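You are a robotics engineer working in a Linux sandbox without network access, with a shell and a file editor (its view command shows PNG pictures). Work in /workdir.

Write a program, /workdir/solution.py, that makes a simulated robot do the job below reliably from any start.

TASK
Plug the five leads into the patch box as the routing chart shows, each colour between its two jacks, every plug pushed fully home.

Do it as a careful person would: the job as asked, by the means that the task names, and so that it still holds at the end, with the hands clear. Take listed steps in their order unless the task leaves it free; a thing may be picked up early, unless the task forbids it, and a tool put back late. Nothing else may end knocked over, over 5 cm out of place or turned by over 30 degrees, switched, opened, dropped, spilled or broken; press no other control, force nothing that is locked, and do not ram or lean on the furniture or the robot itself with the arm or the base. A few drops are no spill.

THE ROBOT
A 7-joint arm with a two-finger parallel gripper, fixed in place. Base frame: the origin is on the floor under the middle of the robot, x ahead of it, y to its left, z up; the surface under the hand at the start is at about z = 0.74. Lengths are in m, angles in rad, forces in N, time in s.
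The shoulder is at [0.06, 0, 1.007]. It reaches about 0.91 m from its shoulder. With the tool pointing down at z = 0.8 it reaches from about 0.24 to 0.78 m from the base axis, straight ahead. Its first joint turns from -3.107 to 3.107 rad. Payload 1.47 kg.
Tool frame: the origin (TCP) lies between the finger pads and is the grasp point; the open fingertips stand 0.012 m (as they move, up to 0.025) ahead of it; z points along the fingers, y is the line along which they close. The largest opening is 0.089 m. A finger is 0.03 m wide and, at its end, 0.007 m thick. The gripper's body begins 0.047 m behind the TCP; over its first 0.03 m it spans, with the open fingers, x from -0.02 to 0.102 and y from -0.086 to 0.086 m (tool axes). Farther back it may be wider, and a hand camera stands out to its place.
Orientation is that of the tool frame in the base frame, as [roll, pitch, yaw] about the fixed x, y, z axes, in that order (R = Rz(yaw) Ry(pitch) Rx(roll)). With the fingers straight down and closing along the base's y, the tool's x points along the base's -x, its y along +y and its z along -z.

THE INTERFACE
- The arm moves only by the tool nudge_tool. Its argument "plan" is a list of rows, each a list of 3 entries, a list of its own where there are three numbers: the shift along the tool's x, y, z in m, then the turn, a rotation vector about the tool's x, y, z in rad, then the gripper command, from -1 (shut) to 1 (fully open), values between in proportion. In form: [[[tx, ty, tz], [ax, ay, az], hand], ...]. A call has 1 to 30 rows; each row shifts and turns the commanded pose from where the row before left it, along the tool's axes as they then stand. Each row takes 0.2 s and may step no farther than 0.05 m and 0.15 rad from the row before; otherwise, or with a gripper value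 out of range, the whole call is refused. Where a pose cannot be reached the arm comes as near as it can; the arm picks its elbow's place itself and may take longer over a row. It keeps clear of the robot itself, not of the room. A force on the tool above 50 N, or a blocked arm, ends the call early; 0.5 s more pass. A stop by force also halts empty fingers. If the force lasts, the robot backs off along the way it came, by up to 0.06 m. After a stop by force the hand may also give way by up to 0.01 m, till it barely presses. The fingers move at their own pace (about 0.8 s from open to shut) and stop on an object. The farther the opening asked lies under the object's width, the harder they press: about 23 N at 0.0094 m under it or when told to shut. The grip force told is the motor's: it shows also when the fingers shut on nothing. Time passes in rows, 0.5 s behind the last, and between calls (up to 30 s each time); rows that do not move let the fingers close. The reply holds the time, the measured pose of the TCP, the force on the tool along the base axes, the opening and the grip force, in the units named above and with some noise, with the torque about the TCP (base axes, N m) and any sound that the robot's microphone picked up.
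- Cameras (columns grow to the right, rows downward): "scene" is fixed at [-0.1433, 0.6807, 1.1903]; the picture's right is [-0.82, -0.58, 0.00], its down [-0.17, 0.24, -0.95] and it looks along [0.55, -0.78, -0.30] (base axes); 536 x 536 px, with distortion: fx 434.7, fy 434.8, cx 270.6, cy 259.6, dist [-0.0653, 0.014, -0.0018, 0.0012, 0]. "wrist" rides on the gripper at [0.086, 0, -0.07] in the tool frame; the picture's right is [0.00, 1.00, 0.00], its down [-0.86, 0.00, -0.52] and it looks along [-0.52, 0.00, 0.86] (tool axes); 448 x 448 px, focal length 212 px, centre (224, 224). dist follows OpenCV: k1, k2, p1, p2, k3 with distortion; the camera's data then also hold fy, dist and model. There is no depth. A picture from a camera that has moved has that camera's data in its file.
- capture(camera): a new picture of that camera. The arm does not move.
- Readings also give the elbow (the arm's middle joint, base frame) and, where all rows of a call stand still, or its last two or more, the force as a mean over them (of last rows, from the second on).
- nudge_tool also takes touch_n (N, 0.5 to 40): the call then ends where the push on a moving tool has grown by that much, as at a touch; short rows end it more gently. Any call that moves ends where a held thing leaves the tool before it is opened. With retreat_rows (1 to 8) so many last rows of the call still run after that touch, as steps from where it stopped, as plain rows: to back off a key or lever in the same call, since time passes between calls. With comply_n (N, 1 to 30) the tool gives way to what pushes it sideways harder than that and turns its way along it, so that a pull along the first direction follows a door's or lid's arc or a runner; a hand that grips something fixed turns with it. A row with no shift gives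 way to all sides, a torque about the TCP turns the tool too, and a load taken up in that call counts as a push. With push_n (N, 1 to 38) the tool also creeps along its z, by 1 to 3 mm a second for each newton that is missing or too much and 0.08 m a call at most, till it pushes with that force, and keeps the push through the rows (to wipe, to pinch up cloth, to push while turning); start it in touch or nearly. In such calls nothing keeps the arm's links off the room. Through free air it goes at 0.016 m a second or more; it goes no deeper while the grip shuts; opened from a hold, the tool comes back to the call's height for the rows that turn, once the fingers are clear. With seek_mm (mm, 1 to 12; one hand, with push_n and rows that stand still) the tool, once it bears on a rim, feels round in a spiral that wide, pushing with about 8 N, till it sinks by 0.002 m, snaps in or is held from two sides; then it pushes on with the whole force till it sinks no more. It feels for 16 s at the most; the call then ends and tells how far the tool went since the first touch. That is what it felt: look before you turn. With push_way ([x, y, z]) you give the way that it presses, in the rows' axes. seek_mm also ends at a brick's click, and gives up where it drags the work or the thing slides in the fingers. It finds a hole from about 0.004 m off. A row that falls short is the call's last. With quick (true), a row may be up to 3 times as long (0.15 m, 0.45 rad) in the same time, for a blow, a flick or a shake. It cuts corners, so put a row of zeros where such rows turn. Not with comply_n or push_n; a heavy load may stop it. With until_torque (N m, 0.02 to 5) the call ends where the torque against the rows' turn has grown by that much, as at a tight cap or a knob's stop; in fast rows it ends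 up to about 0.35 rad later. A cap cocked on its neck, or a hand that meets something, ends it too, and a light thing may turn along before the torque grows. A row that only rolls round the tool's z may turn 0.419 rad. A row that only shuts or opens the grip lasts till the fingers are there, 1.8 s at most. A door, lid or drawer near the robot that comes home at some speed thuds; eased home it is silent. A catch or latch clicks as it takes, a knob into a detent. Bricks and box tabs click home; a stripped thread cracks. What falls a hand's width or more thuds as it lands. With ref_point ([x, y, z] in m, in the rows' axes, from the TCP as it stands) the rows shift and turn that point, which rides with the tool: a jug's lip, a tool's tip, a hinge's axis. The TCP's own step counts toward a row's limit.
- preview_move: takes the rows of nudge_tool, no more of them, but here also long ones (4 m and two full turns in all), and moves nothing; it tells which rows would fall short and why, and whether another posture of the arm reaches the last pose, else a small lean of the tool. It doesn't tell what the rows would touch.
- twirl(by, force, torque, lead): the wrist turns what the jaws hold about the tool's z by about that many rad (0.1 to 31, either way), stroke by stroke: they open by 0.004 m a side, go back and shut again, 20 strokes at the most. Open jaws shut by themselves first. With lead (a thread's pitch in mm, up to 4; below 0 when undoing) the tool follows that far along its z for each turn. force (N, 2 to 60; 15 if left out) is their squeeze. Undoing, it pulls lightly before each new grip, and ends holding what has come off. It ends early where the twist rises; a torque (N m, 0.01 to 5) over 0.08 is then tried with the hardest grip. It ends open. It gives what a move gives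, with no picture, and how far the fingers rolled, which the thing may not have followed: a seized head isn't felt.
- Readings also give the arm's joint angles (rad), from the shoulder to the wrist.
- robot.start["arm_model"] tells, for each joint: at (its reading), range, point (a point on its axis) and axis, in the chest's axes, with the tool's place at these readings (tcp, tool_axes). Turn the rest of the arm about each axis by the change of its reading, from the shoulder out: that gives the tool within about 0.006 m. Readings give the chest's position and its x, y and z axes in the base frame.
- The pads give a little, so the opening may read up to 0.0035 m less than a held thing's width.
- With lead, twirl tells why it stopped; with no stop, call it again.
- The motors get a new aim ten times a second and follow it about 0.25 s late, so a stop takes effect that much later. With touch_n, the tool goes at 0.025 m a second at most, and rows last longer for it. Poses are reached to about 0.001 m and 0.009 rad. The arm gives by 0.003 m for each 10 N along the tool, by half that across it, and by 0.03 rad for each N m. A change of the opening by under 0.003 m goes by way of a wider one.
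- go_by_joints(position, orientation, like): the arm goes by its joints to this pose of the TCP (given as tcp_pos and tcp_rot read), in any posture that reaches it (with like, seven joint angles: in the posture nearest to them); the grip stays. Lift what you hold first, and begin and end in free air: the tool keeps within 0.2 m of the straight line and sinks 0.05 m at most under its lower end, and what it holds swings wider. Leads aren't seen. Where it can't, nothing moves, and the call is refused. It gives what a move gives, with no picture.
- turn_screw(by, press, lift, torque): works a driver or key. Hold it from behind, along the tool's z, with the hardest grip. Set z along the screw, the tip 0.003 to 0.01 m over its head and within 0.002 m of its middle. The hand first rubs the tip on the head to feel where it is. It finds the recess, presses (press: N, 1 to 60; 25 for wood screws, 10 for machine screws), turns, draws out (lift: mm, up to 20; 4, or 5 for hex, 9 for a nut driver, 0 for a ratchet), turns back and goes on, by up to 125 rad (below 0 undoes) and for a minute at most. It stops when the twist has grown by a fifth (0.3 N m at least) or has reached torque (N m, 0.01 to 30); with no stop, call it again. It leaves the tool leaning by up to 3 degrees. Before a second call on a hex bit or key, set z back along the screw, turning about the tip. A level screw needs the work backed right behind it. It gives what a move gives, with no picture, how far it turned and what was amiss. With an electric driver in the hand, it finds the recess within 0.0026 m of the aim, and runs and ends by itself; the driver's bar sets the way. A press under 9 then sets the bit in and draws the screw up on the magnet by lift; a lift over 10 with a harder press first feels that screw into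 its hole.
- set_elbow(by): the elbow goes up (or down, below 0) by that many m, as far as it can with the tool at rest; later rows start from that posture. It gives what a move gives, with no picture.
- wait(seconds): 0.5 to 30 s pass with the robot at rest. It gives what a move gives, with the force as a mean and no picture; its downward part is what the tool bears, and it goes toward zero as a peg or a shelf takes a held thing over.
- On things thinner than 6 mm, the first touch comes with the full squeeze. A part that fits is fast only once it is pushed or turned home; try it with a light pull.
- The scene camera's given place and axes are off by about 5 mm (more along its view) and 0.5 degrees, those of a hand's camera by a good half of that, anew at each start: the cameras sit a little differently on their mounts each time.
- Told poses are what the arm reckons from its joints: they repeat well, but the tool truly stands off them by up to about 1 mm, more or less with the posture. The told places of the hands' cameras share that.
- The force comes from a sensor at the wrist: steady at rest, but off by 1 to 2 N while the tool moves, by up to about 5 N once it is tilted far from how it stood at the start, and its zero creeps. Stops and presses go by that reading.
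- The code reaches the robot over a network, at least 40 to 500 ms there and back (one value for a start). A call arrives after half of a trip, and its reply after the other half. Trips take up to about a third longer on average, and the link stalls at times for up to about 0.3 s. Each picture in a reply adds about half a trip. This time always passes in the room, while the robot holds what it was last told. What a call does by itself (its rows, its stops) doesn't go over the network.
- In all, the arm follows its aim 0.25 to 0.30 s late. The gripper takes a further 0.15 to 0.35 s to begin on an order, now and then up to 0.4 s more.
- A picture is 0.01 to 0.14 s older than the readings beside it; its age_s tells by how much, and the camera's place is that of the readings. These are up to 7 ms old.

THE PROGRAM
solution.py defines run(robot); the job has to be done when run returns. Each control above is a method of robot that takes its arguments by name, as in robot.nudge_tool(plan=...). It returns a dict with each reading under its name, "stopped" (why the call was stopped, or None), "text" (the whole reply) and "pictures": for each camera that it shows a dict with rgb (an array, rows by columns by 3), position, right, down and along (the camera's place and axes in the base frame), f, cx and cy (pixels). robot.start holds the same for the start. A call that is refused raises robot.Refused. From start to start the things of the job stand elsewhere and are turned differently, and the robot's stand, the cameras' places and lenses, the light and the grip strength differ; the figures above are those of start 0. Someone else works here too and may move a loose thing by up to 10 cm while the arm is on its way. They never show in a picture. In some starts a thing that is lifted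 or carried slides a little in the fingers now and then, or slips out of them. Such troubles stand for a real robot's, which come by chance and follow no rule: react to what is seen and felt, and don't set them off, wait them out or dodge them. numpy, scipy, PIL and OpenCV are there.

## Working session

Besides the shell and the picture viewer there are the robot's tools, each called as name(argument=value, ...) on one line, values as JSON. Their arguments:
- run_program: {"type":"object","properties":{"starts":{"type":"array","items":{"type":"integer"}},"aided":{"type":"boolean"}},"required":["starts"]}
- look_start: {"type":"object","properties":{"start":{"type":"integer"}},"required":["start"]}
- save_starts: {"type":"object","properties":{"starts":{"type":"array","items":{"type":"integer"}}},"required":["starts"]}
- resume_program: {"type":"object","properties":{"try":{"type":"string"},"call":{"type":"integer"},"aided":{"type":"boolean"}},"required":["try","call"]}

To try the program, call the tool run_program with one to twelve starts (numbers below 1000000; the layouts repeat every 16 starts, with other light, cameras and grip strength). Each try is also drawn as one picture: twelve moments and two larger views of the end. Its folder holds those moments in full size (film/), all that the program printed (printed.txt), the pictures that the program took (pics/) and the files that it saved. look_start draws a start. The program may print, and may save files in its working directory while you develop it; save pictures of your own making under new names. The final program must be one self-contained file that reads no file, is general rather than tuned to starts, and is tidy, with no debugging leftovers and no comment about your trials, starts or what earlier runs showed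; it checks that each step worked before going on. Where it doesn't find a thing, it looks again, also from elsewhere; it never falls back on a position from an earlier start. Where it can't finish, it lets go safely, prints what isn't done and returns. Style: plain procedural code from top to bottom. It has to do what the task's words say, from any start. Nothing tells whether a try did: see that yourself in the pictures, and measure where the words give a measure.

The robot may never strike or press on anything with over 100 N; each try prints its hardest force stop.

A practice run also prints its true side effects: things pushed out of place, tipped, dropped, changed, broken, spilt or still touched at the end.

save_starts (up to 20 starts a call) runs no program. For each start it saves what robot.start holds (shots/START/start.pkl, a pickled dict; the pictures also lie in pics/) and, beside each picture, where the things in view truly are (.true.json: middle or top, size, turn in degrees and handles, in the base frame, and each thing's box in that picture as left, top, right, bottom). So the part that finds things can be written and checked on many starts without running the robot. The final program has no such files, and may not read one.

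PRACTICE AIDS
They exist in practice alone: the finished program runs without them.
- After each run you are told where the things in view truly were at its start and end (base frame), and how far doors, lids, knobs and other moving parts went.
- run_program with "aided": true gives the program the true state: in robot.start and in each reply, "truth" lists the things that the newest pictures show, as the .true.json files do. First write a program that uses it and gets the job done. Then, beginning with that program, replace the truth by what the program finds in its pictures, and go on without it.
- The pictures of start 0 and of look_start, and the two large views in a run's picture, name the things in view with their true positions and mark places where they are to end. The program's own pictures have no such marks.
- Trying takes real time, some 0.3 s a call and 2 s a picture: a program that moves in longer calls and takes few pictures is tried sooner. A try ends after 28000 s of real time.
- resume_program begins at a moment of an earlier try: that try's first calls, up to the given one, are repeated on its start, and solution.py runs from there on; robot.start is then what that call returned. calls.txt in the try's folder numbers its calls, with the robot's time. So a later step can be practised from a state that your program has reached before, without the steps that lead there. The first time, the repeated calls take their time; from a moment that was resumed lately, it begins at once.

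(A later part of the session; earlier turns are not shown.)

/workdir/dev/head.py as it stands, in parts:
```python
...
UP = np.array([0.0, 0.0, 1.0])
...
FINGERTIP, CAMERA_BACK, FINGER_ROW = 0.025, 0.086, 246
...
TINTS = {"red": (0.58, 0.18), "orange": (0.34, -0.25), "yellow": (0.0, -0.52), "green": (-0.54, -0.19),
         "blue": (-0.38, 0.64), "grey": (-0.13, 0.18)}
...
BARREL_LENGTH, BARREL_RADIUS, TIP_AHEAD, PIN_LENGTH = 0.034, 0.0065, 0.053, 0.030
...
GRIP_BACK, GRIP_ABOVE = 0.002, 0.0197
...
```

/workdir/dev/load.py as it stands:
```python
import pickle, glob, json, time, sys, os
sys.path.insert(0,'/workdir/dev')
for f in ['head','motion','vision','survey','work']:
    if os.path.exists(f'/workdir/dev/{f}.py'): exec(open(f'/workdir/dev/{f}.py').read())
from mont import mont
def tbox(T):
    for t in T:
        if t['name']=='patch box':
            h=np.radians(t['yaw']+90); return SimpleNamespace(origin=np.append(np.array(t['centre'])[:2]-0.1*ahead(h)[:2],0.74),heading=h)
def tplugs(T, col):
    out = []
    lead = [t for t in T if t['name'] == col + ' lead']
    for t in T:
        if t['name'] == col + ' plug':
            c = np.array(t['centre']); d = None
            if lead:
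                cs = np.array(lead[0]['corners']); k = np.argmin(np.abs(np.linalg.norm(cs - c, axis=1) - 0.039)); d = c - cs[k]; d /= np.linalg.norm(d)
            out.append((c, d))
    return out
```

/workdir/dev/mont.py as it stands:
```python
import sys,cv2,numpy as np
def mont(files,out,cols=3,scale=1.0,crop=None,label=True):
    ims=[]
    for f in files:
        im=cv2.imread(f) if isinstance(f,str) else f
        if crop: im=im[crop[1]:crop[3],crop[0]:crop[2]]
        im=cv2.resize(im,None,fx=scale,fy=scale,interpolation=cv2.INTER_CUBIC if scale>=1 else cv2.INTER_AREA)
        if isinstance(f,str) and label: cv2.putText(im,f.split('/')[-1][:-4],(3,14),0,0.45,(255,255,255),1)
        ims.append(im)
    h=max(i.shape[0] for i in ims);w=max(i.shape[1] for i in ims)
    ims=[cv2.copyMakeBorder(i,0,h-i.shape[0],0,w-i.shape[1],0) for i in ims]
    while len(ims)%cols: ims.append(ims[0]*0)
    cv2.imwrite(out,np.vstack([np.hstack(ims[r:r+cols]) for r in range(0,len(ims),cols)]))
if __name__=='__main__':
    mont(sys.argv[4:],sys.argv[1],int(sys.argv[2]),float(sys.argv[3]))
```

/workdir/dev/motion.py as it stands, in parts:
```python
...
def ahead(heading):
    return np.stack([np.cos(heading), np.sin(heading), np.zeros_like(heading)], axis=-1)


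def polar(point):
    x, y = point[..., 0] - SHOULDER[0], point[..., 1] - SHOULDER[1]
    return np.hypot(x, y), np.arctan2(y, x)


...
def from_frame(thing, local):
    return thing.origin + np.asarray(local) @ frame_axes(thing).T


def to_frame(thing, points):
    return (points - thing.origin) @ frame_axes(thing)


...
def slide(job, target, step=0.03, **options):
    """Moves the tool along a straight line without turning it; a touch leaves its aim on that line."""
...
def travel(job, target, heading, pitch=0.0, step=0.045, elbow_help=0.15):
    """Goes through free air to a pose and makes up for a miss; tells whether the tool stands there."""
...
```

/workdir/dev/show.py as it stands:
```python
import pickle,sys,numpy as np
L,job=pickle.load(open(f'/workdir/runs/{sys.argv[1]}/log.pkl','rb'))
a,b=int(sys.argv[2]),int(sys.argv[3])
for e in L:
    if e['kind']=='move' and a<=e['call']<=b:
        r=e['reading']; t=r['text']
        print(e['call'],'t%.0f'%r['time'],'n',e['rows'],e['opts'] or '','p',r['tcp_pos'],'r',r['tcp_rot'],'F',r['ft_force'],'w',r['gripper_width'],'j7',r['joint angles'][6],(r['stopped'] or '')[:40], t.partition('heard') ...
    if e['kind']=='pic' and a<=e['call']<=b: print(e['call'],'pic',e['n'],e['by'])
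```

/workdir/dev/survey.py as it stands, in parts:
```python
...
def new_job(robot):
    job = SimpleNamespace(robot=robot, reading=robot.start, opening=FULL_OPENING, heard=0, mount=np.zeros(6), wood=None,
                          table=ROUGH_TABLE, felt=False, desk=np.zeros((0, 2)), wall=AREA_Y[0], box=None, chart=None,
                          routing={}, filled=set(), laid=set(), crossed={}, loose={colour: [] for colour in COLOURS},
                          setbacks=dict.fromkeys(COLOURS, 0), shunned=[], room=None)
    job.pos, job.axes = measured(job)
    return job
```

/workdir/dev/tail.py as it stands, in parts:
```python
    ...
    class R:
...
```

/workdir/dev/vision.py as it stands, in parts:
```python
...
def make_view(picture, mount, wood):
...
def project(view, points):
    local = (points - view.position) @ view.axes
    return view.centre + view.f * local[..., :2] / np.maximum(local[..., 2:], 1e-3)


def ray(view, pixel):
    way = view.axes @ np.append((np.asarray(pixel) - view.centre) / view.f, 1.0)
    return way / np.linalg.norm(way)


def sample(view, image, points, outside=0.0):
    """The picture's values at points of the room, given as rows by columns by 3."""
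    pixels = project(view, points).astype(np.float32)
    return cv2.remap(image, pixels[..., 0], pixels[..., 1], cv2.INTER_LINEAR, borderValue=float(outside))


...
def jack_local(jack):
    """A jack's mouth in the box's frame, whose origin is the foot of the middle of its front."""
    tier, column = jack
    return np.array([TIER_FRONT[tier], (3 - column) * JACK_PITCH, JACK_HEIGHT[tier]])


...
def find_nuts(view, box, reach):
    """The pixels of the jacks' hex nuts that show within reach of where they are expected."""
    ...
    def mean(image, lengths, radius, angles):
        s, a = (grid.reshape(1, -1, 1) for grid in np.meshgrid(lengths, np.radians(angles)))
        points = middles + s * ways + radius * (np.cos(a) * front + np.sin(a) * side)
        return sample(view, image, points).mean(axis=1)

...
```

View /workdir/runs/011_start224/film.png

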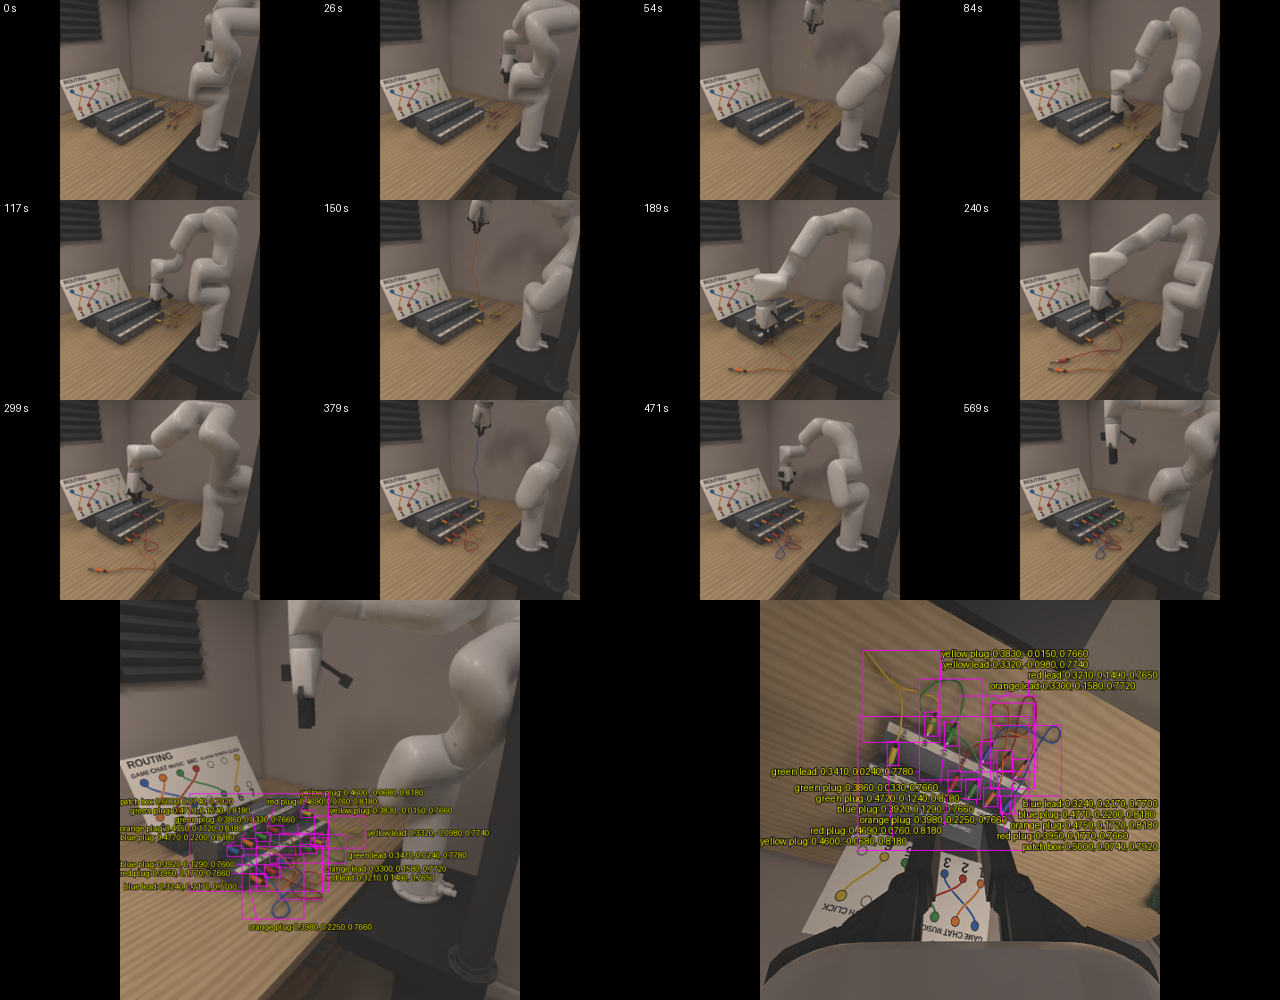

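```bash
cd /workdir; cat > dev/inhand.py <<'E'
exec(open('/workdir/dev/load.py').read())
np.set_printoptions(precision=1,suppress=True,linewidth=200)
def true_inhand(e,col):
    r=e['reading']; p=np.array(r['tcp_pos']); R=Rotation.from_euler('xyz',r['tcp_rot']).as_matrix()
    ps=[(c,d) for c,d in tplugs(e['truth'],col) if np.linalg.norm(c-p)<0.05 and d is not None]
    if not ps: return None
    c,d=min(ps,key=lambda q:np.linalg.norm(q[0]-p))
    return c,d,R.T@(c-0.012*d-p),R.T@d
if __name__=='__main__':
  for run in sorted(glob.glob('/workdir/runs/'+sys.argv[1]+'*')):
    L,job=pickle.load(open(run+'/log.pkl','rb')); print(run[-12:])
    tb=next(tbox(e['truth']) for e in L if e['kind']=='pic' and tbox(e['truth']))
    print(' box err',1e3*to_frame(tb,job.box.origin),'%.1f deg'%np.degrees(job.box.heading-tb.heading))
    line=''
    for e in L:
        if e['kind']=='step': col,jack=e['step']; print(line); line='%-6s%s'%(col,jack); n=0
        if e['kind']=='pic' and e['by'] in('do_step','plug_in') and e['reading']['gripper_width']<0.016:
            t=true_inhand(e,col); n+=1
            if not t: line+=' | none'; continue
            c,d,m,dl=t
            if n!=2: line+=' | x%.1f z%.1f up%.1f yaw%.1f'%(1e3*m[0],1e3*m[2],np.degrees(-dl[2]),np.degrees(dl[1]))
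            if n==3: line+=' | tip-jack %s'%(1e3*(to_frame(tb,c+0.041*d)-jack_local(jack)))
        if e['kind']=='push1': line+=' push1 %.0f'%(1e3*e['short'])
    print(line)
E
python3 dev/inhand.py 011
```

```text
011_start224
 box err [ 1.1 -0.4 -0.2] -0.2 deg

yellow(0, 5) | x-1.0 z20.3 up-0.0 yaw0.6 | x-1.0 z20.6 up-0.2 yaw0.4 | tip-jack [-11.2  -0.1  -2. ] push1 29
yellow(1, 6) | x-2.4 z20.2 up1.3 yaw-0.2 | x-1.9 z20.5 up-0.2 yaw0.2 | tip-jack [-11.6   0.1  -1. ] push1 30
orange(0, 0) | x-2.7 z19.6 up0.2 yaw-0.8 | x-3.3 z20.6 up1.4 yaw0.1 | tip-jack [-8.8  0.4  0. ] push1 30
red   (0, 1) | x-1.5 z21.6 up0.2 yaw0.3 | x-1.4 z21.5 up1.3 yaw0.2 | tip-jack [-11.2   0.2  -1.3] push1 29
red   (1, 3) | x-0.9 z19.1 up0.1 yaw-0.0 | x-0.9 z19.1 up0.1 yaw-0.2 | tip-jack [-11.1   0.3   1. ] push1 11
orange(1, 1) | x-0.1 z19.8 up1.7 yaw0.6 | x-0.8 z19.8 up1.6 yaw0.4 | tip-jack [-12.2   0.4   1. ] push1 11
blue  (0, 2) | x-2.8 z21.1 up-1.4 yaw0.7 | x-2.3 z20.4 up-0.2 yaw-1.0 | tip-jack [-10.7  -1.9  -2. ] push1 30
blue  (1, 0) | x1.0 z17.1 up-7.4 yaw-0.3 | x0.7 z16.9 up-7.3 yaw0.1 | tip-jack [-13.9  -0.7  -4.2] push1 27
green (0, 4) | x-1.3 z20.8 up0.1 yaw-0.1 | x-0.8 z19.9 up1.3 yaw-1.3 | tip-jack [-11.7  -2.1   0. ] push1 28
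green (1, 2) | x0.7 z20.8 up-0.1 yaw-0.4 | x0.3 z20.4 up-0.1 yaw-1.0 | tip-jack [-12.6  -1.8  -1. ] push1 10
011_start226
 box err [-0.9 -2.1 -0.6] 0.3 deg

red   (0, 1) | x-3.6 z19.2 up1.4 yaw0.7 | x-3.3 z18.6 up-0.2 yaw-0.2 | tip-jack [-11.8  -2.5   0. ] push1 29
red   (1, 3) | x-0.4 z19.2 up1.4 yaw-0.3 | x-1.2 z19.2 up0.1 yaw0.1 | tip-jack [-13.8  -1.7   1. ] push1 15
orange(0, 0) | x-3.7 z19.3 up-0.0 yaw1.6 | x-3.7 z19.2 up-0.3 yaw-0.1 | tip-jack [-12.   -3.1  -1. ] push1 28
orange(1, 1) | x-1.0 z20.0 up-0.1 yaw-0.7 | x-1.1 z19.6 up-0.4 yaw-1.2 | tip-jack [-14.1  -3.   -0. ] push1 10
yellow(0, 5) | x-2.4 z19.9 up0.0 yaw0.9 | x-1.0 z19.5 up0.1 yaw0.6 | tip-jack [-13.2  -2.6  -1. ] push1 27
yellow(1, 6) | x-1.8 z19.3 up0.1 yaw0.5 | x-2.4 z19.6 up0.2 yaw-0.3 | tip-jack [-12.2  -0.9  -0. ] push1 11
blue  (0, 2) | x-3.1 z19.3 up-0.1 yaw-0.0 | x-2.6 z19.7 up-0.2 yaw-1.3 | tip-jack [-11.7  -3.9  -1. ] push1 28
blue  (1, 0) | x1.3 z16.7 up-5.8 yaw0.3
011_start229
 box err [-1.  -1.1 -0.6] 0.5 deg

red   (0, 1) | x-1.5 z19.8 up1.4 yaw0.2 | x-1.7 z19.9 up1.6 yaw0.4 | tip-jack [-13.9  -1.1   1.1] push1 10
red   (1, 3) | x-1.1 z19.9 up1.4 yaw0.6 | x-0.7 z19.6 up-0.1 yaw0.6 | tip-jack [-14.7  -1.   -0. ] push1 15
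orange(0, 0) | x-2.0 z19.3 up-0.0 yaw0.0 | x-1.9 z20.0 up0.0 yaw-0.7 | tip-jack [-13.7  -2.3  -1. ] push1 25
orange(1, 1) | x-1.7 z19.3 up0.2 yaw-0.0 | x-1.8 z20.2 up0.0 yaw0.1 | tip-jack [-14.2  -0.3  -1. ] push1 27
yellow(0, 5) | x-1.0 z19.8 up-0.0 yaw-0.9 | x-2.0 z20.3 up-0.1 yaw0.6 | tip-jack [-11.6  -2.1  -1. ] push1 27
yellow(1, 6) | x-2.0 z20.3 up1.4 yaw-0.5 | x-1.2 z21.4 up-0.0 yaw-1.5 | tip-jack [-12.2  -2.1  -2. ] push1 27
blue  (0, 2) | x-1.1 z20.1 up0.1 yaw-0.6 | x-1.8 z19.7 up0.2 yaw-1.5 | tip-jack [-13.2  -3.1   0. ] push1 15
blue  (1, 0) | x-0.1 z15.2 up-10.0 yaw-0.2
011_start232
 box err [-1.8 -0.7 -1. ] -0.2 deg

red   (0, 1) | x-1.5 z19.1 up1.6 yaw0.3 | x-2.1 z19.6 up0.1 yaw-0.8 | tip-jack [-12.6  -1.1  -2. ] push1 27
red   (1, 3) | x-2.6 z19.3 up0.3 yaw-0.6 | x-2.2 z19.0 up0.1 yaw0.6 | tip-jack [-13.8   0.    1. ] push1 11
orange(0, 0) | x-3.3 z19.1 up0.2 yaw-0.1 | x-2.6 z17.9 up7.6 yaw-0.0 | tip-jack [-13.    0.3   7.3] push1 29
orange(1, 1) | x-1.6 z18.3 up-0.1 yaw0.8 | x-1.2 z18.2 up0.1 yaw0.7 | tip-jack [-14.6   0.4  -0. ] push1 10
yellow(0, 5) | x-1.7 z19.7 up1.6 yaw1.3 | x-1.9 z20.4 up1.8 yaw1.9 | tip-jack [-14.7   0.5  -0.8] push1 26
yellow(1, 6) | x-0.3 z19.8 up0.1 yaw0.2 | x-0.6 z19.4 up0.3 yaw-0.0 | tip-jack [-15.3  -1.5  -0. ] push1 9
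blue  (0, 2) | x-2.8 z19.8 up-0.0 yaw-0.6 | x-3.0 z20.0 up0.1 yaw-0.6 | tip-jack [-12.9  -1.   -1. ] push1 27
blue  (1, 0) | x-1.4 z20.1 up0.2 yaw-0.5 | x-1.4 z19.3 up1.4 yaw0.8 | tip-jack [-13.9  -0.6   2.1] push1 10
green (0, 4) | x-1.5 z19.8 up1.6 yaw0.5
```

```bash
cd /workdir; cat > dev/entrypics.py <<'E'
exec(open('/workdir/dev/load.py').read())
ims=[]
for run,idx in [('011_start224',[0,2,6,7]),('011_start232',[2,5]),('011_start226',[0,6])]:
    L,job=pickle.load(open(f'/workdir/runs/{run}/log.pkl','rb')); k=-1
    for e in L:
        if e['kind']=='step': k+=1; n=0
        if e['kind']=='pic' and e['by']=='plug_in':
            n+=1
            if k in idx: ims.append((n,e['pic']['rgb'][225:375,174:274,::-1].copy()))
mont([i for n,i in ims if n==1]+[i for n,i in ims if n==2],'/workdir/v/entry.png',8,2.4)
E
python3 dev/entrypics.py; python3 dev/show.py 011_start229 205 215 | cut -c1-200
```

```text
205 t415 n 3  p [0.3147, 0.0686, 0.8947] r [3.138, -0.003, -2.934] F [-0.4, 0.2, 0.6] w 0.0129 j7 -2.943  
206 pic 53 plug_in
207 t420 n 20 {'touch_n': 5} p [0.3147, 0.068, 0.7975] r [3.138, -0.003, -2.934] F [-0.3, 0.3, 1.5] w 0.0129 j7 -2.95  
208 t422 n 6  p [0.3144, 0.0678, 0.7857] r [3.138, -0.003, -2.934] F [-0.3, 0.4, 1.5] w 0.0129 j7 -2.955  
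209 pic 54 plug_in
210 t426 n 18 {'touch_n': 6} p [0.3401, 0.0739, 0.7855] r [3.138, -0.002, -2.932] F [2.2, 1.6, -0.7] w 0.0129 j7 -2.991 stopped in row 16: the force on the tool 
211 t429 n 21 {'touch_n': 15} p [0.3459, 0.0752, 0.7855] r [3.138, -0.005, -2.934] F [-1.0, 0.3, 0.9] w 0.0129 j7 -3.0 stopped in row 11: the force on the tool 
212 t432 n 17 {'touch_n': 21} p [0.3529, 0.0768, 0.7844] r [3.138, -0.014, -2.934] F [-0.7, 0.7, 0.1] w 0.0129 j7 -3.018 stopped in row 13: the force on the tool 
213 t434 n 1  p [0.3537, 0.0762, 0.7856] r [3.138, -0.002, -2.934] F [-0.4, 0.3, 0.7] w 0.0277 j7 -3.012  
214 t435 n 3  p [0.3535, 0.0765, 0.8054] r [3.138, 0.0, -2.934] F [-0.5, 0.2, 0.7] w 0.0277 j7 -2.99  
215 t437 n 3  p [0.3535, 0.0766, 0.8654] r [3.14, 0.0, -2.934] F [-0.6, -0.1, 0.7] w 0.0277 j7 -2.962  
```

View /workdir/v/entry.png

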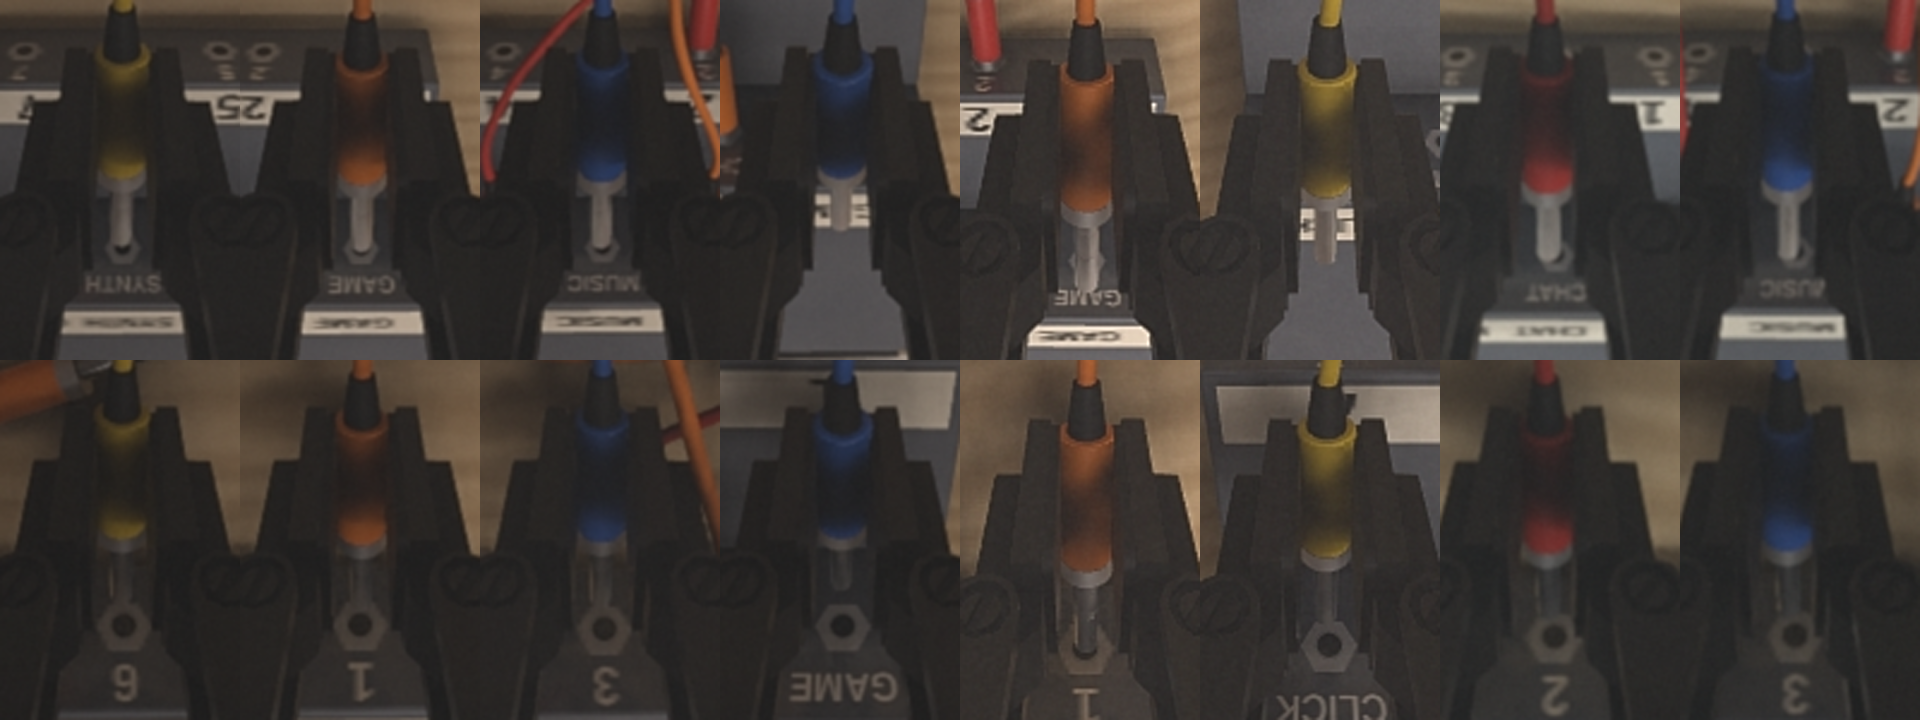

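```bash
cd /workdir; cat dev/head.py dev/motion.py dev/vision.py dev/survey.py > solution.py; cat >> solution.py <<'E'

def run(robot):
    job = new_job(robot)
    out = open('out.txt', 'w')
    rng = np.random.default_rng(1)
    for opening, step, mode in [(0.0, 0.003, 't'), (0.0, 0.0012, 't'), (0.028, 0.003, 't'), (0.028, 0.0012, 't'), (0.0, 0.0012, 'p'), (0.028, 0.0012, 'p')]:
        job.opening = opening; res = []
        for k in range(8):
            spot = np.array([0.31 + rng.uniform(-0.01, 0.01), rng.uniform(0, 0.1), 0.765])
            travel(job, spot + 0.008 * UP + rng.uniform(0, 0.002) * UP, polar(spot)[1] + 0.3)
            if mode == 't':
                slide(job, spot - 0.012 * UP, step=step, touch_n=3)
            else:
                slide(job, spot - 0.004 * UP, step=step)
            r = job.reading
            res.append('%.1f/%.0f%s' % (1e3 * (r['tcp_pos'][2] - 0.765), r['ft_force'][2], '!' + r['stopped'].partition('limit at')[2][:4] if 'limit' in (r['stopped'] or '') else ''))
            slide(job, job.pos + 0.012 * UP)
        out.write('%s %s %s %s\n' % (opening, step, mode, ' '.join(res))); out.flush()
E
```

```text
(no output)
```

run_program(starts=[226,224], aided=true)

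```text
start 226: the program ran to its end; ended at 224 s after 145 calls; force stops 0; side effects: none; picture: runs/012_start226/film.png
truly, at the start (base frame, m): blue lead middle [0.545, -0.397, 0.742]; blue plug middle [0.524, -0.258, 0.746], turned -1.0 degrees; blue plug middle [0.564, -0.256, 0.746], turned 0.0 degrees; orange lead middle [0.311, -0.297, 0.742]; orange plug middle [0.296, -0.155, 0.746], turned -177.0 degrees; orange plug middle [0.336, -0.156, 0.746], turned -147.0 degrees; green lead middle [0.672, -0.374, 0.742]; green plug middle [0.681, -0.231, 0.746], turned -19.0 degrees; green plug middle [0.72, -0.239, 0.746], turned 177.0 degrees; red lead middle [0.396, -0.373, 0.742]; red plug middle [0.374, -0.231, 0.746], turned -5.0 degrees; red plug middle [0.414, -0.23, 0.746], turned -153.0 degrees; yellow lead middle [0.483, -0.395, 0.742]; yellow plug middle [0.45, -0.255, 0.746], turned -166.0 degrees; yellow plug middle [0.49, -0.251, 0.746], turned -118.0 degrees
truly, at the end (base frame, m): blue lead middle [0.545, -0.397, 0.742]; blue plug middle [0.524, -0.258, 0.746], turned -1.0 degrees; blue plug middle [0.564, -0.256, 0.746], turned 0.0 degrees; orange lead middle [0.311, -0.297, 0.742]; orange plug middle [0.296, -0.155, 0.746], turned -177.0 degrees; orange plug middle [0.336, -0.156, 0.746], turned -147.0 degrees; green lead middle [0.672, -0.374, 0.742]; green plug middle [0.681, -0.231, 0.746], turned -19.0 degrees; green plug middle [0.72, -0.239, 0.746], turned 177.0 degrees; red lead middle [0.396, -0.373, 0.742]; red plug middle [0.374, -0.231, 0.746], turned -5.0 degrees; red plug middle [0.414, -0.23, 0.746], turned -153.0 degrees; yellow lead middle [0.483, -0.395, 0.742]; yellow plug middle [0.45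, -0.255, 0.746], turned -166.0 degrees; yellow plug middle [0.49, -0.251, 0.746], turned -118.0 degrees; patch box middle [0.538, 0.041, 0.792], turned -83.0 degrees

start 224: the program ran to its end; ended at 215 s after 147 calls; force stops 0; side effects: none; picture: runs/012_start224/film.png
truly, at the start (base frame, m): blue lead middle [0.479, -0.317, 0.742]; blue plug middle [0.47, -0.171, 0.746], turned -6.0 degrees; blue plug middle [0.509, -0.18, 0.746], turned 174.0 degrees; orange lead middle [0.301, -0.177, 0.743]; orange plug middle [0.278, -0.046, 0.746], turned -158.0 degrees; orange plug middle [0.316, -0.033, 0.746], turned -148.0 degrees; green lead middle [0.586, -0.33, 0.745]; green plug middle [0.588, -0.188, 0.746], turned 177.0 degrees; green plug middle [0.633, -0.197, 0.746], turned 155.0 degrees; red lead middle [0.334, -0.296, 0.742]; red plug middle [0.322, -0.153, 0.747], turned -10.0 degrees; red plug middle [0.361, -0.155, 0.746], turned -157.0 degrees; yellow lead middle [0.41, -0.334, 0.742]; yellow plug middle [0.392, -0.192, 0.746], turned -169.0 degrees; yellow plug middle [0.432, -0.192, 0.746], turned -136.0 degrees
truly, at the end (base frame, m): blue lead middle [0.479, -0.317, 0.742]; orange lead middle [0.303, -0.18, 0.743]; orange plug middle [0.278, -0.046, 0.746], turned -159.0 degrees; orange plug middle [0.324, -0.04, 0.746], turned 16.0 degrees; red lead middle [0.333, -0.297, 0.742]; red plug middle [0.327, -0.155, 0.747], turned -10.0 degrees; red plug middle [0.361, -0.155, 0.746], turned -159.0 degrees; yellow lead middle [0.41, -0.334, 0.742]; yellow plug middle [0.392, -0.192, 0.746], turned -169.0 degrees; patch box middle [0.499, 0.074, 0.792], turned -93.0 degrees; routing chart middle [0.748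, 0.094, 0.879], turned -91.0 degrees
```

```bash
cd /workdir; cat runs/012*/out.txt
```

```text
0.0 0.003 t -0.6/0 -0.5/1 -0.4/2 -0.6/1 -0.5/0 -0.4/0 -0.3/0 -0.3/0
0.0 0.0012 t -0.6/0 -0.5/0 4.2/0 -0.5/0 -0.6/0 -0.4/0 -0.3/0 -0.5/0
0.028 0.003 t 0.2/0 0.2/3 8.1/1 0.3/0 8.8/2 0.3/0 0.3/1 0.2/0
0.028 0.0012 t 0.2/2 0.3/1 0.2/1 0.2/1 0.4/1 0.2/0 0.1/1 0.2/0
0.0 0.0012 p -0.6/14 -0.6/16 -0.5/8 -0.5/8 -0.5/7 -0.4/6 -0.7/14 -0.7/16
0.028 0.0012 p 0.1/12 0.0/11 0.2/12 -0.1/11 0.0/12 -0.1/16 0.0/17 0.0/16
0.0 0.003 t -0.4/-0 -0.5/0 -0.6/0 -0.4/0 -0.4/0 -0.6/0 -0.4/0 -0.5/1
0.0 0.0012 t -0.5/0 -0.4/1 -0.3/1 -0.6/1 -0.5/1 -0.3/0 -0.4/1 -0.3/1
0.028 0.003 t 0.3/0 0.5/1 0.3/0 0.5/0 0.4/1 0.5/0 0.4/1 0.2/0
0.028 0.0012 t 0.3/1 0.3/0 0.5/1 0.3/0 0.5/0 0.6/2 0.5/0 0.4/0
0.0 0.0012 p -0.6/13 -0.7/14 -0.3/7 -0.5/9 -0.5/11 -0.5/10 -0.7/13 -0.6/14
0.028 0.0012 p 0.0/12 0.1/16 0.1/14 0.1/13 0.1/14 0.2/12 0.1/13 0.0/14
```

```bash
cd /workdir; cat > dev/prof.py <<'E'
exec(open('/workdir/dev/inhand.py').read().split("if __name__")[0])
ims=[]
for run,idx in [('011_start224',[0,3,6,7]),('011_start232',[2,8]),('011_start226',[0,7]),('011_start229',[4,7])]:
    L,job=pickle.load(open(f'/workdir/runs/{run}/log.pkl','rb')); k=-1
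    for e in L:
        if e['kind']=='step': k+=1; col=e['step'][0]
        if e['kind']=='pic' and e['by']=='do_step' and e['reading']['gripper_width']<0.016 and k in idx:
            v=make_view(e['pic'],e['mount'],e['wood'])
            c=lambda a:a[225:345,189:259]
            t=np.dstack([c(v.tints['grey'])*255,c(v.tints[col])*255,c(v.tints[col])*255]).astype(np.uint8)
            ims.append((c(v.rgb)[...,::-1].copy(),t))
mont([a for a,b in ims]+[b for a,b in ims],'/workdir/v/entry.png',10,2.7)
E
python3 dev/prof.py
```

```text
(no output)
```

View /workdir/v/entry.png

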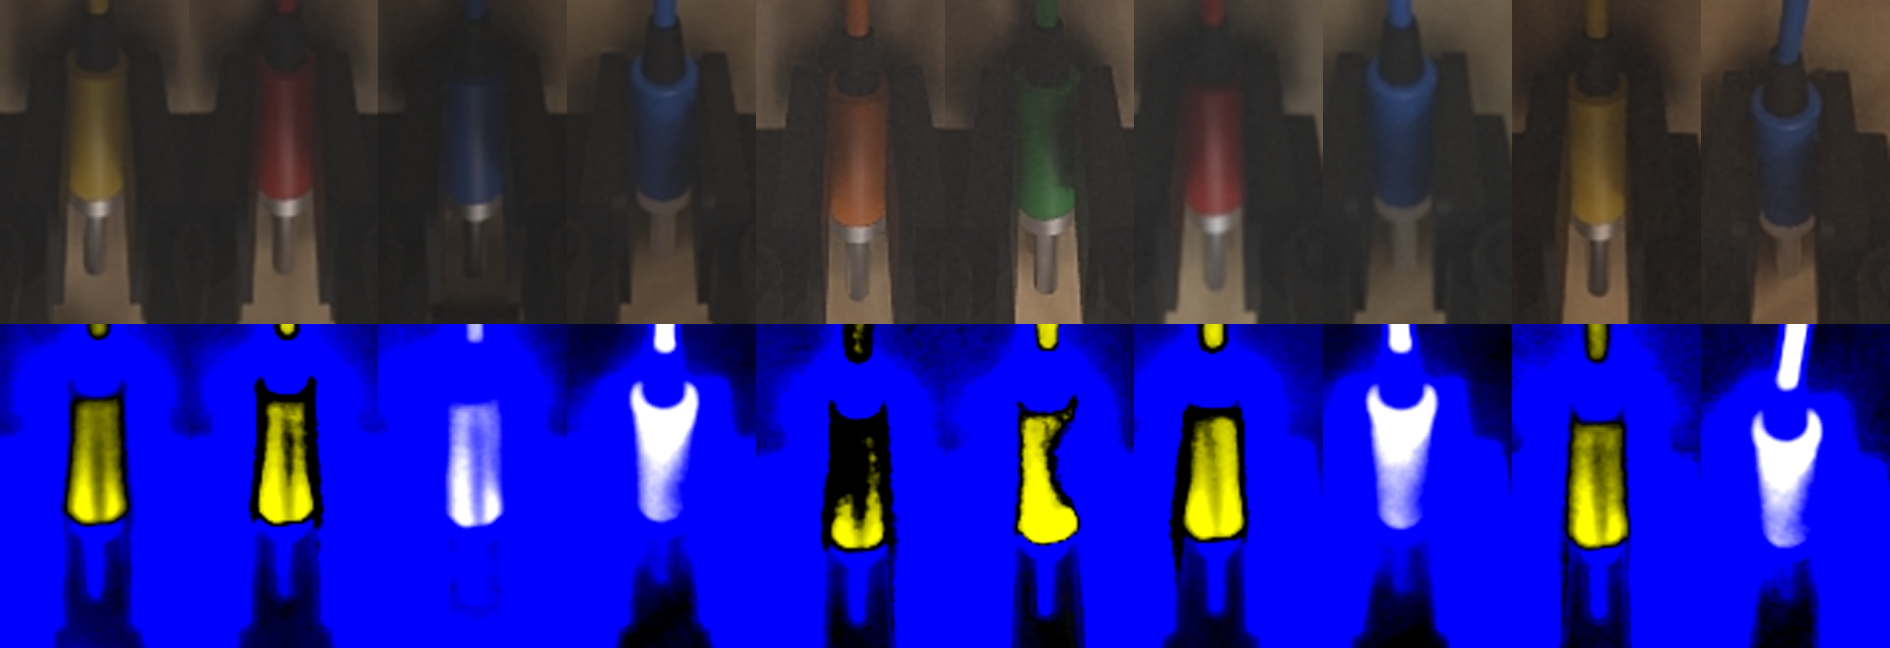

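```bash
cd /workdir; cat > dev/prof.py <<'E'
exec(open('/workdir/dev/inhand.py').read().split("if __name__")[0])
def edges(view,colour,pos,axes):
    goal=np.array(TINTS[colour])-TINTS['grey']
    vivid=((view.chroma-view.wood-TINTS['grey'])@goal/(goal@goal)).astype(np.float32)
    s,y=np.meshgrid(np.arange(-0.04,0.075,0.00025),np.arange(-0.014,0.01401,0.00025),indexing='ij')
    def strip(img,up): return sample(view,img,pos+np.dstack([-GRIP_BACK-s,y,np.full_like(s,GRIP_ABOVE-up)])@axes.T)
    side=strip(vivid,0); mid=np.abs(s[:,0]-0.004)<0.013
    prof=cv2.GaussianBlur(side[mid].mean(0)[None],(0,0),1.5)[0]; g=np.gradient(prof); w=26
    c=np.argmax(g[:-2*w]-g[2*w:])+w; lat=y[0,c]
    top=strip(vivid,BARREL_RADIUS)[:,c-8:c+9].mean(1); top=cv2.GaussianBlur(top[None],(0,0),2)[0]
    k=np.arange(len(top)); cs=np.r_[0,np.cumsum(top)]; n=12
    step=np.zeros(len(top)); step[n:-n]=(2*cs[k[n:-n]]-cs[k[n:-n]-n]-cs[k[n:-n]+n])/n
    S=s[:,0]; fr=S[np.argmax(np.where((S>0.003)&(S<0.04),step,-9))]; re=S[np.argmin(np.where((S>-0.03)&(S<fr-0.02),step,9))]
    return lat,re+0.017,fr-0.017
if __name__=='__main__':
  for run in sorted(glob.glob('/workdir/runs/'+sys.argv[1]+'*')):
    L,job=pickle.load(open(run+'/log.pkl','rb')); print(run[-12:]); line=''
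    for e in L:
        if e['kind']=='step': col,jack=e['step']; print(line); line='%-6s%s'%(col,jack); n=0
        if e['kind']=='pic' and e['by'] in('do_step','plug_in') and e['reading']['gripper_width']<0.016:
            n+=1; r=e['reading']; p=np.array(r['tcp_pos']); R=Rotation.from_euler('xyz',r['tcp_rot']).as_matrix()
            v=make_view(e['pic'],e['mount'],e['wood'])
            line+=' | %s'%(1e3*np.array(edges(v,col,p,R)))
            if n==3:
                c,d,m,dl=true_inhand(e,col); line+=' true x%.1f z%.1f up%.0f'%(-1e3*m[0]-2,19.7-1e3*m[2],np.degrees(-dl[2]))
                nut=[px for j,px in find_nuts(v,e['box'],0.007) if j==jack]
                if nut:
                    w=ray(v,nut[0]); u=ahead(e['box'].heading); M=from_frame(e['box'],jack_local(jack)); P=v.position+w*((M-v.position)@u)/(w@u)
                    line+=' nut %s'%(1e3*(to_frame(e['box'],P)-jack_local(jack))[1:])
        if e['kind']=='push1': line+=' p%.0f'%(1e3*e['short'])
    print(line)
E
python3 dev/prof.py 011
```

```text
011_start224

yellow(0, 5) | [-1.  -3.5 -2. ] | [-1.2 -2.5 -0.2] | [ 0.8 -2.7 -0.2] true x-1.0 z-0.9 up-0 nut [-0.2  0.1] p29
yellow(1, 6) | [-1.2 -2.5 -0.5] | [ 1.5 -1.7  0.8] | [ 1.5 -1.7  1. ] true x-0.1 z-0.8 up-0 nut [-0.1  0. ] p30
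orange(0, 0) | [-1.  -1.7  0.5] | [-1.  -0.5  2.3] | [-1.2 -0.5  2.5] true x1.3 z-0.9 up1 nut [0.1 0. ] p30
red   (0, 1) | [-1.  -4.  -2.5] | [-1.  -3.  -0.5] | [-1.2 -2.5  0.3] true x-0.6 z-1.8 up1 nut [-0.1 -0.1] p29
red   (1, 3) | [-0.5 -3.   0. ] | [-1.2 -1.5  1.5] | [-0.2 -1.5  1.8] true x-1.1 z0.6 up0 nut [ 0.2 -0.1] p11
orange(1, 1) | [-0.5 -3.2  0.5] | [-0.5 -2.5  1. ] | [ 0.  -2.5  1. ] true x-1.2 z-0.1 up2 nut [-0.2 -0.1] p11
blue  (0, 2) | [-1.  -2.2 -0.7] | [-0.7 -1.   1.5] | [-1.5 -1.5  1. ] true x0.3 z-0.7 up-0 nut [-0.2  0. ] p30
blue  (1, 0) | [0.8 1.  0. ] | [-0.7  0.8  0. ] | [0.  0.8 0.3] true x-2.7 z2.8 up-7 nut [0.  0.2] p27
green (0, 4) | [-0.7 -3.2 -2. ] | [-0.2 -2.2  0. ] | [ 0.  -2.5  0.3] true x-1.2 z-0.2 up1 nut [0.6 0.3] p28
green (1, 2) | [ 1.  -3.5 -1.2] | [-0.7 -3.5 -1.2] | [ 0.5 -3.7 -1.2] true x-2.3 z-0.7 up-0 nut [0.5 0.8] p10
011_start226

red   (0, 1) | [ 0.3 -1.7 -0.2] | [-1.  -2.   0.8] | [-1.5 -1.7  1. ] true x1.3 z1.1 up-0 nut [-0.1 -0.1] p29
red   (1, 3) | [-1.2 -2.2  0.3] | [-1.2 -4.  -1.2] | [-1.2 -4.  -1.2] true x-0.8 z0.5 up0 nut [-0.1  0. ] p15
orange(0, 0) | [ 0.  -1.7 -0.2] | [-1.2 -1.7  1. ] | [-1.7 -1.7  1.3] true x1.7 z0.5 up-0 nut [-0.3 -0.2] p28
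orange(1, 1) | [-2.  -2.7 -0.2] | [-1.5 -4.  -1.2] | [-0.7 -4.  -1. ] true x-0.9 z0.1 up-0 nut [ 0.1 -0.1] p10
yellow(0, 5) | [ 0.3 -3.  -1.5] | [-1.  -4.  -1.2] | [-1.2 -3.5 -0.7] true x-1.0 z0.2 up0 nut [-0.4 -0.1] p27
yellow(1, 6) | [-0.7 -2.5 -0.2] | [-1.2 -3.  -0.2] | [-1.  -3.5 -1. ] true x0.4 z0.1 up0 nut [-0.1 -0.8] p11
blue  (0, 2) | [ 0.5 -1.7 -0.7] | [-1.  -2.5  0.5] | [-1.  -2.5  0.3] true x0.6 z-0.0 up-0 nut [-0. -0.] p28
blue  (1, 0) | [-1.2  0.  -0.5] | [-1.7 -1.7 -2.2]
011_start229

red   (0, 1) | [ 0.3 -3.  -1.5] | [-0.2 -4.  -1. ] | [-0.5 -4.7 -1.2] true x-0.3 z-0.2 up2 nut [-0.2  0.4] p10
red   (1, 3) | [-0.2 -5.  -2.7] | [-0.2 -5.2 -2.5] | [ 0.  -5.2 -2.2] true x-1.3 z0.1 up-0 nut [-0.2 -0.1] p15
orange(0, 0) | [ 0.  -2.7 -0.5] | [-0.5 -4.  -1. ] | [-0.5 -3.7 -0.7] true x-0.1 z-0.3 up0 nut [-0.   0.5] p25
orange(1, 1) | [-1.  -3.   0.3] | [-0.5 -4.2 -1.2] | [-0.5 -4.2 -1. ] true x-0.2 z-0.5 up0 nut [-0.4  0.7] p27
yellow(0, 5) | [ 0.5 -3.2 -2. ] | [ 0.  -4.  -1.2] | [ 0.  -4.2 -1.2] true x0.0 z-0.6 up-0 nut [-0.3 -0. ] p27
yellow(1, 6) | [-0.7 -4.  -1.2] | [ 0.5 -5.2 -2.7] | [-0.5 -5.  -2.5] true x-0.8 z-1.7 up-0 nut [-0.3  0.5] p27
blue  (0, 2) | [ 0.5 -2.7 -1. ] | [-0.2 -3.5 -0.7] | [-0.2 -3.5 -0.5] true x-0.2 z0.0 up0 nut [0.1 0.5] p15
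blue  (1, 0) | [-1.2  1.8 -0.2] | [-0.5  1.3 -0.5]
011_start232

red   (0, 1) | [ 1.3 -3.5 -1.2] | [ 0.  -4.5 -1.7] | [ 0.  -4.2 -1.2] true x0.1 z0.1 up0 nut [ 0.3 -0.1] p27
red   (1, 3) | [-0.7 -2.2  1. ] | [ 0.  -3.2 -0.2] | [ 0.3 -3.   0.3] true x0.2 z0.7 up0 nut [0.4 0.1] p11
orange(0, 0) | [ 1.  -2.5 -0.5] | [-0.2 -3.5  4. ] | [ 0.  -4.   3.5] true x0.6 z1.8 up8 p29
orange(1, 1) | [ 0.8 -4.5 -1.5] | [-0.2 -4.  -1. ] | [ 0.  -3.5 -0.5] true x-0.8 z1.5 up0 nut [ 0.4 -0.2] p10
yellow(0, 5) | [ 1.  -3.7 -1.2] | [ 0.  -4.  -1.2] | [ 0.5 -4.2 -1.5] true x-0.1 z-0.7 up2 nut [0.4 0.5] p26
yellow(1, 6) | [-0.7 -3.7 -0.7] | [-1.  -4.2 -1. ] | [-0.7 -4.5 -1.5] true x-1.4 z0.3 up0 nut [0.4 0.3] p9
blue  (0, 2) | [ 1.3 -2.2 -0.2] | [ 0.5 -3.7 -1. ] | [ 0.3 -3.  -0.5] true x1.0 z-0.3 up0 nut [0.1 0.1] p27
blue  (1, 0) | [-1.  -4.  -1.5] | [ 0.  -5.  -2.5] | [ 0.3 -4.7 -2. ] true x-0.6 z0.4 up1 nut [ 0.2 -0.4] p10
green (0, 4) | [ 1.8 -4.7 -2.7] | [ 0.8 -4.5 -2. ]
```

```bash
cd /workdir; cat > dev/sym.py <<'E'
exec(open('/workdir/dev/inhand.py').read().split("if __name__")[0])
def finger_middle(view):
    band=np.abs(cv2.Sobel(cv2.GaussianBlur(view.light,(0,0),1),cv2.CV_32F,1,0))[FINGER_ROW+6:FINGER_ROW+50,124:324]
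    match=np.sum([np.convolve(row,row) for row in band],axis=0)
    peak=170+np.argmax(match[170:230]); a,b,c=match[peak-1:peak+2]
    return 124+(peak+0.5*(a-c)/(a-2*b+c))/2
for run in sorted(glob.glob('/workdir/runs/011*')):
    L,job=pickle.load(open(run+'/log.pkl','rb')); out=[]; 
    for e in L:
        if e['kind']=='pic' and e['by'] in('look_down_at','measure_box','locate_box'):
            v=make_view(e['pic'],job.mount,e['wood']); r=e['reading']; p=np.array(r['tcp_pos']); R=Rotation.from_euler('xyz',r['tcp_rot']).as_matrix()
            c=finger_middle(v); out.append('%s%.1f'%(e['by'][2],c))
            pred=project(v,p+0.015*R[:,2])[0]
    print(run[-12:],'pred %.1f'%pred,' '.join(out[:22]))
E
python3 dev/sym.py
```

```text
011_start224 pred 223.0 c224.4 a224.5 a224.1 a224.4 a224.5 o224.3 o224.3 o224.4 o224.3 o224.3 o224.2 o224.3 o224.4 o224.4 o224.3 o224.3 o211.1 o224.3
011_start226 pred 219.9 c217.7 a234.9 a217.7 a217.5 a217.8 o217.5 o217.7 o216.9 o217.6 o217.5 o217.4 o217.5 o217.5 o217.3 o229.5 o217.5
011_start229 pred 223.6 c220.5 a238.1 a220.4 a220.2 a214.6 o219.9 o220.0 o220.1 o220.0 o220.0 o220.2 o220.0 o219.8 o220.0 o220.2 o220.0
011_start232 pred 224.5 c226.3 a226.4 a226.2 a226.4 a232.5 o226.4 o226.3 o226.4 o226.3 o226.4 o226.2 o226.4 o226.7 o226.4 o226.7 o226.3 o226.3
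```

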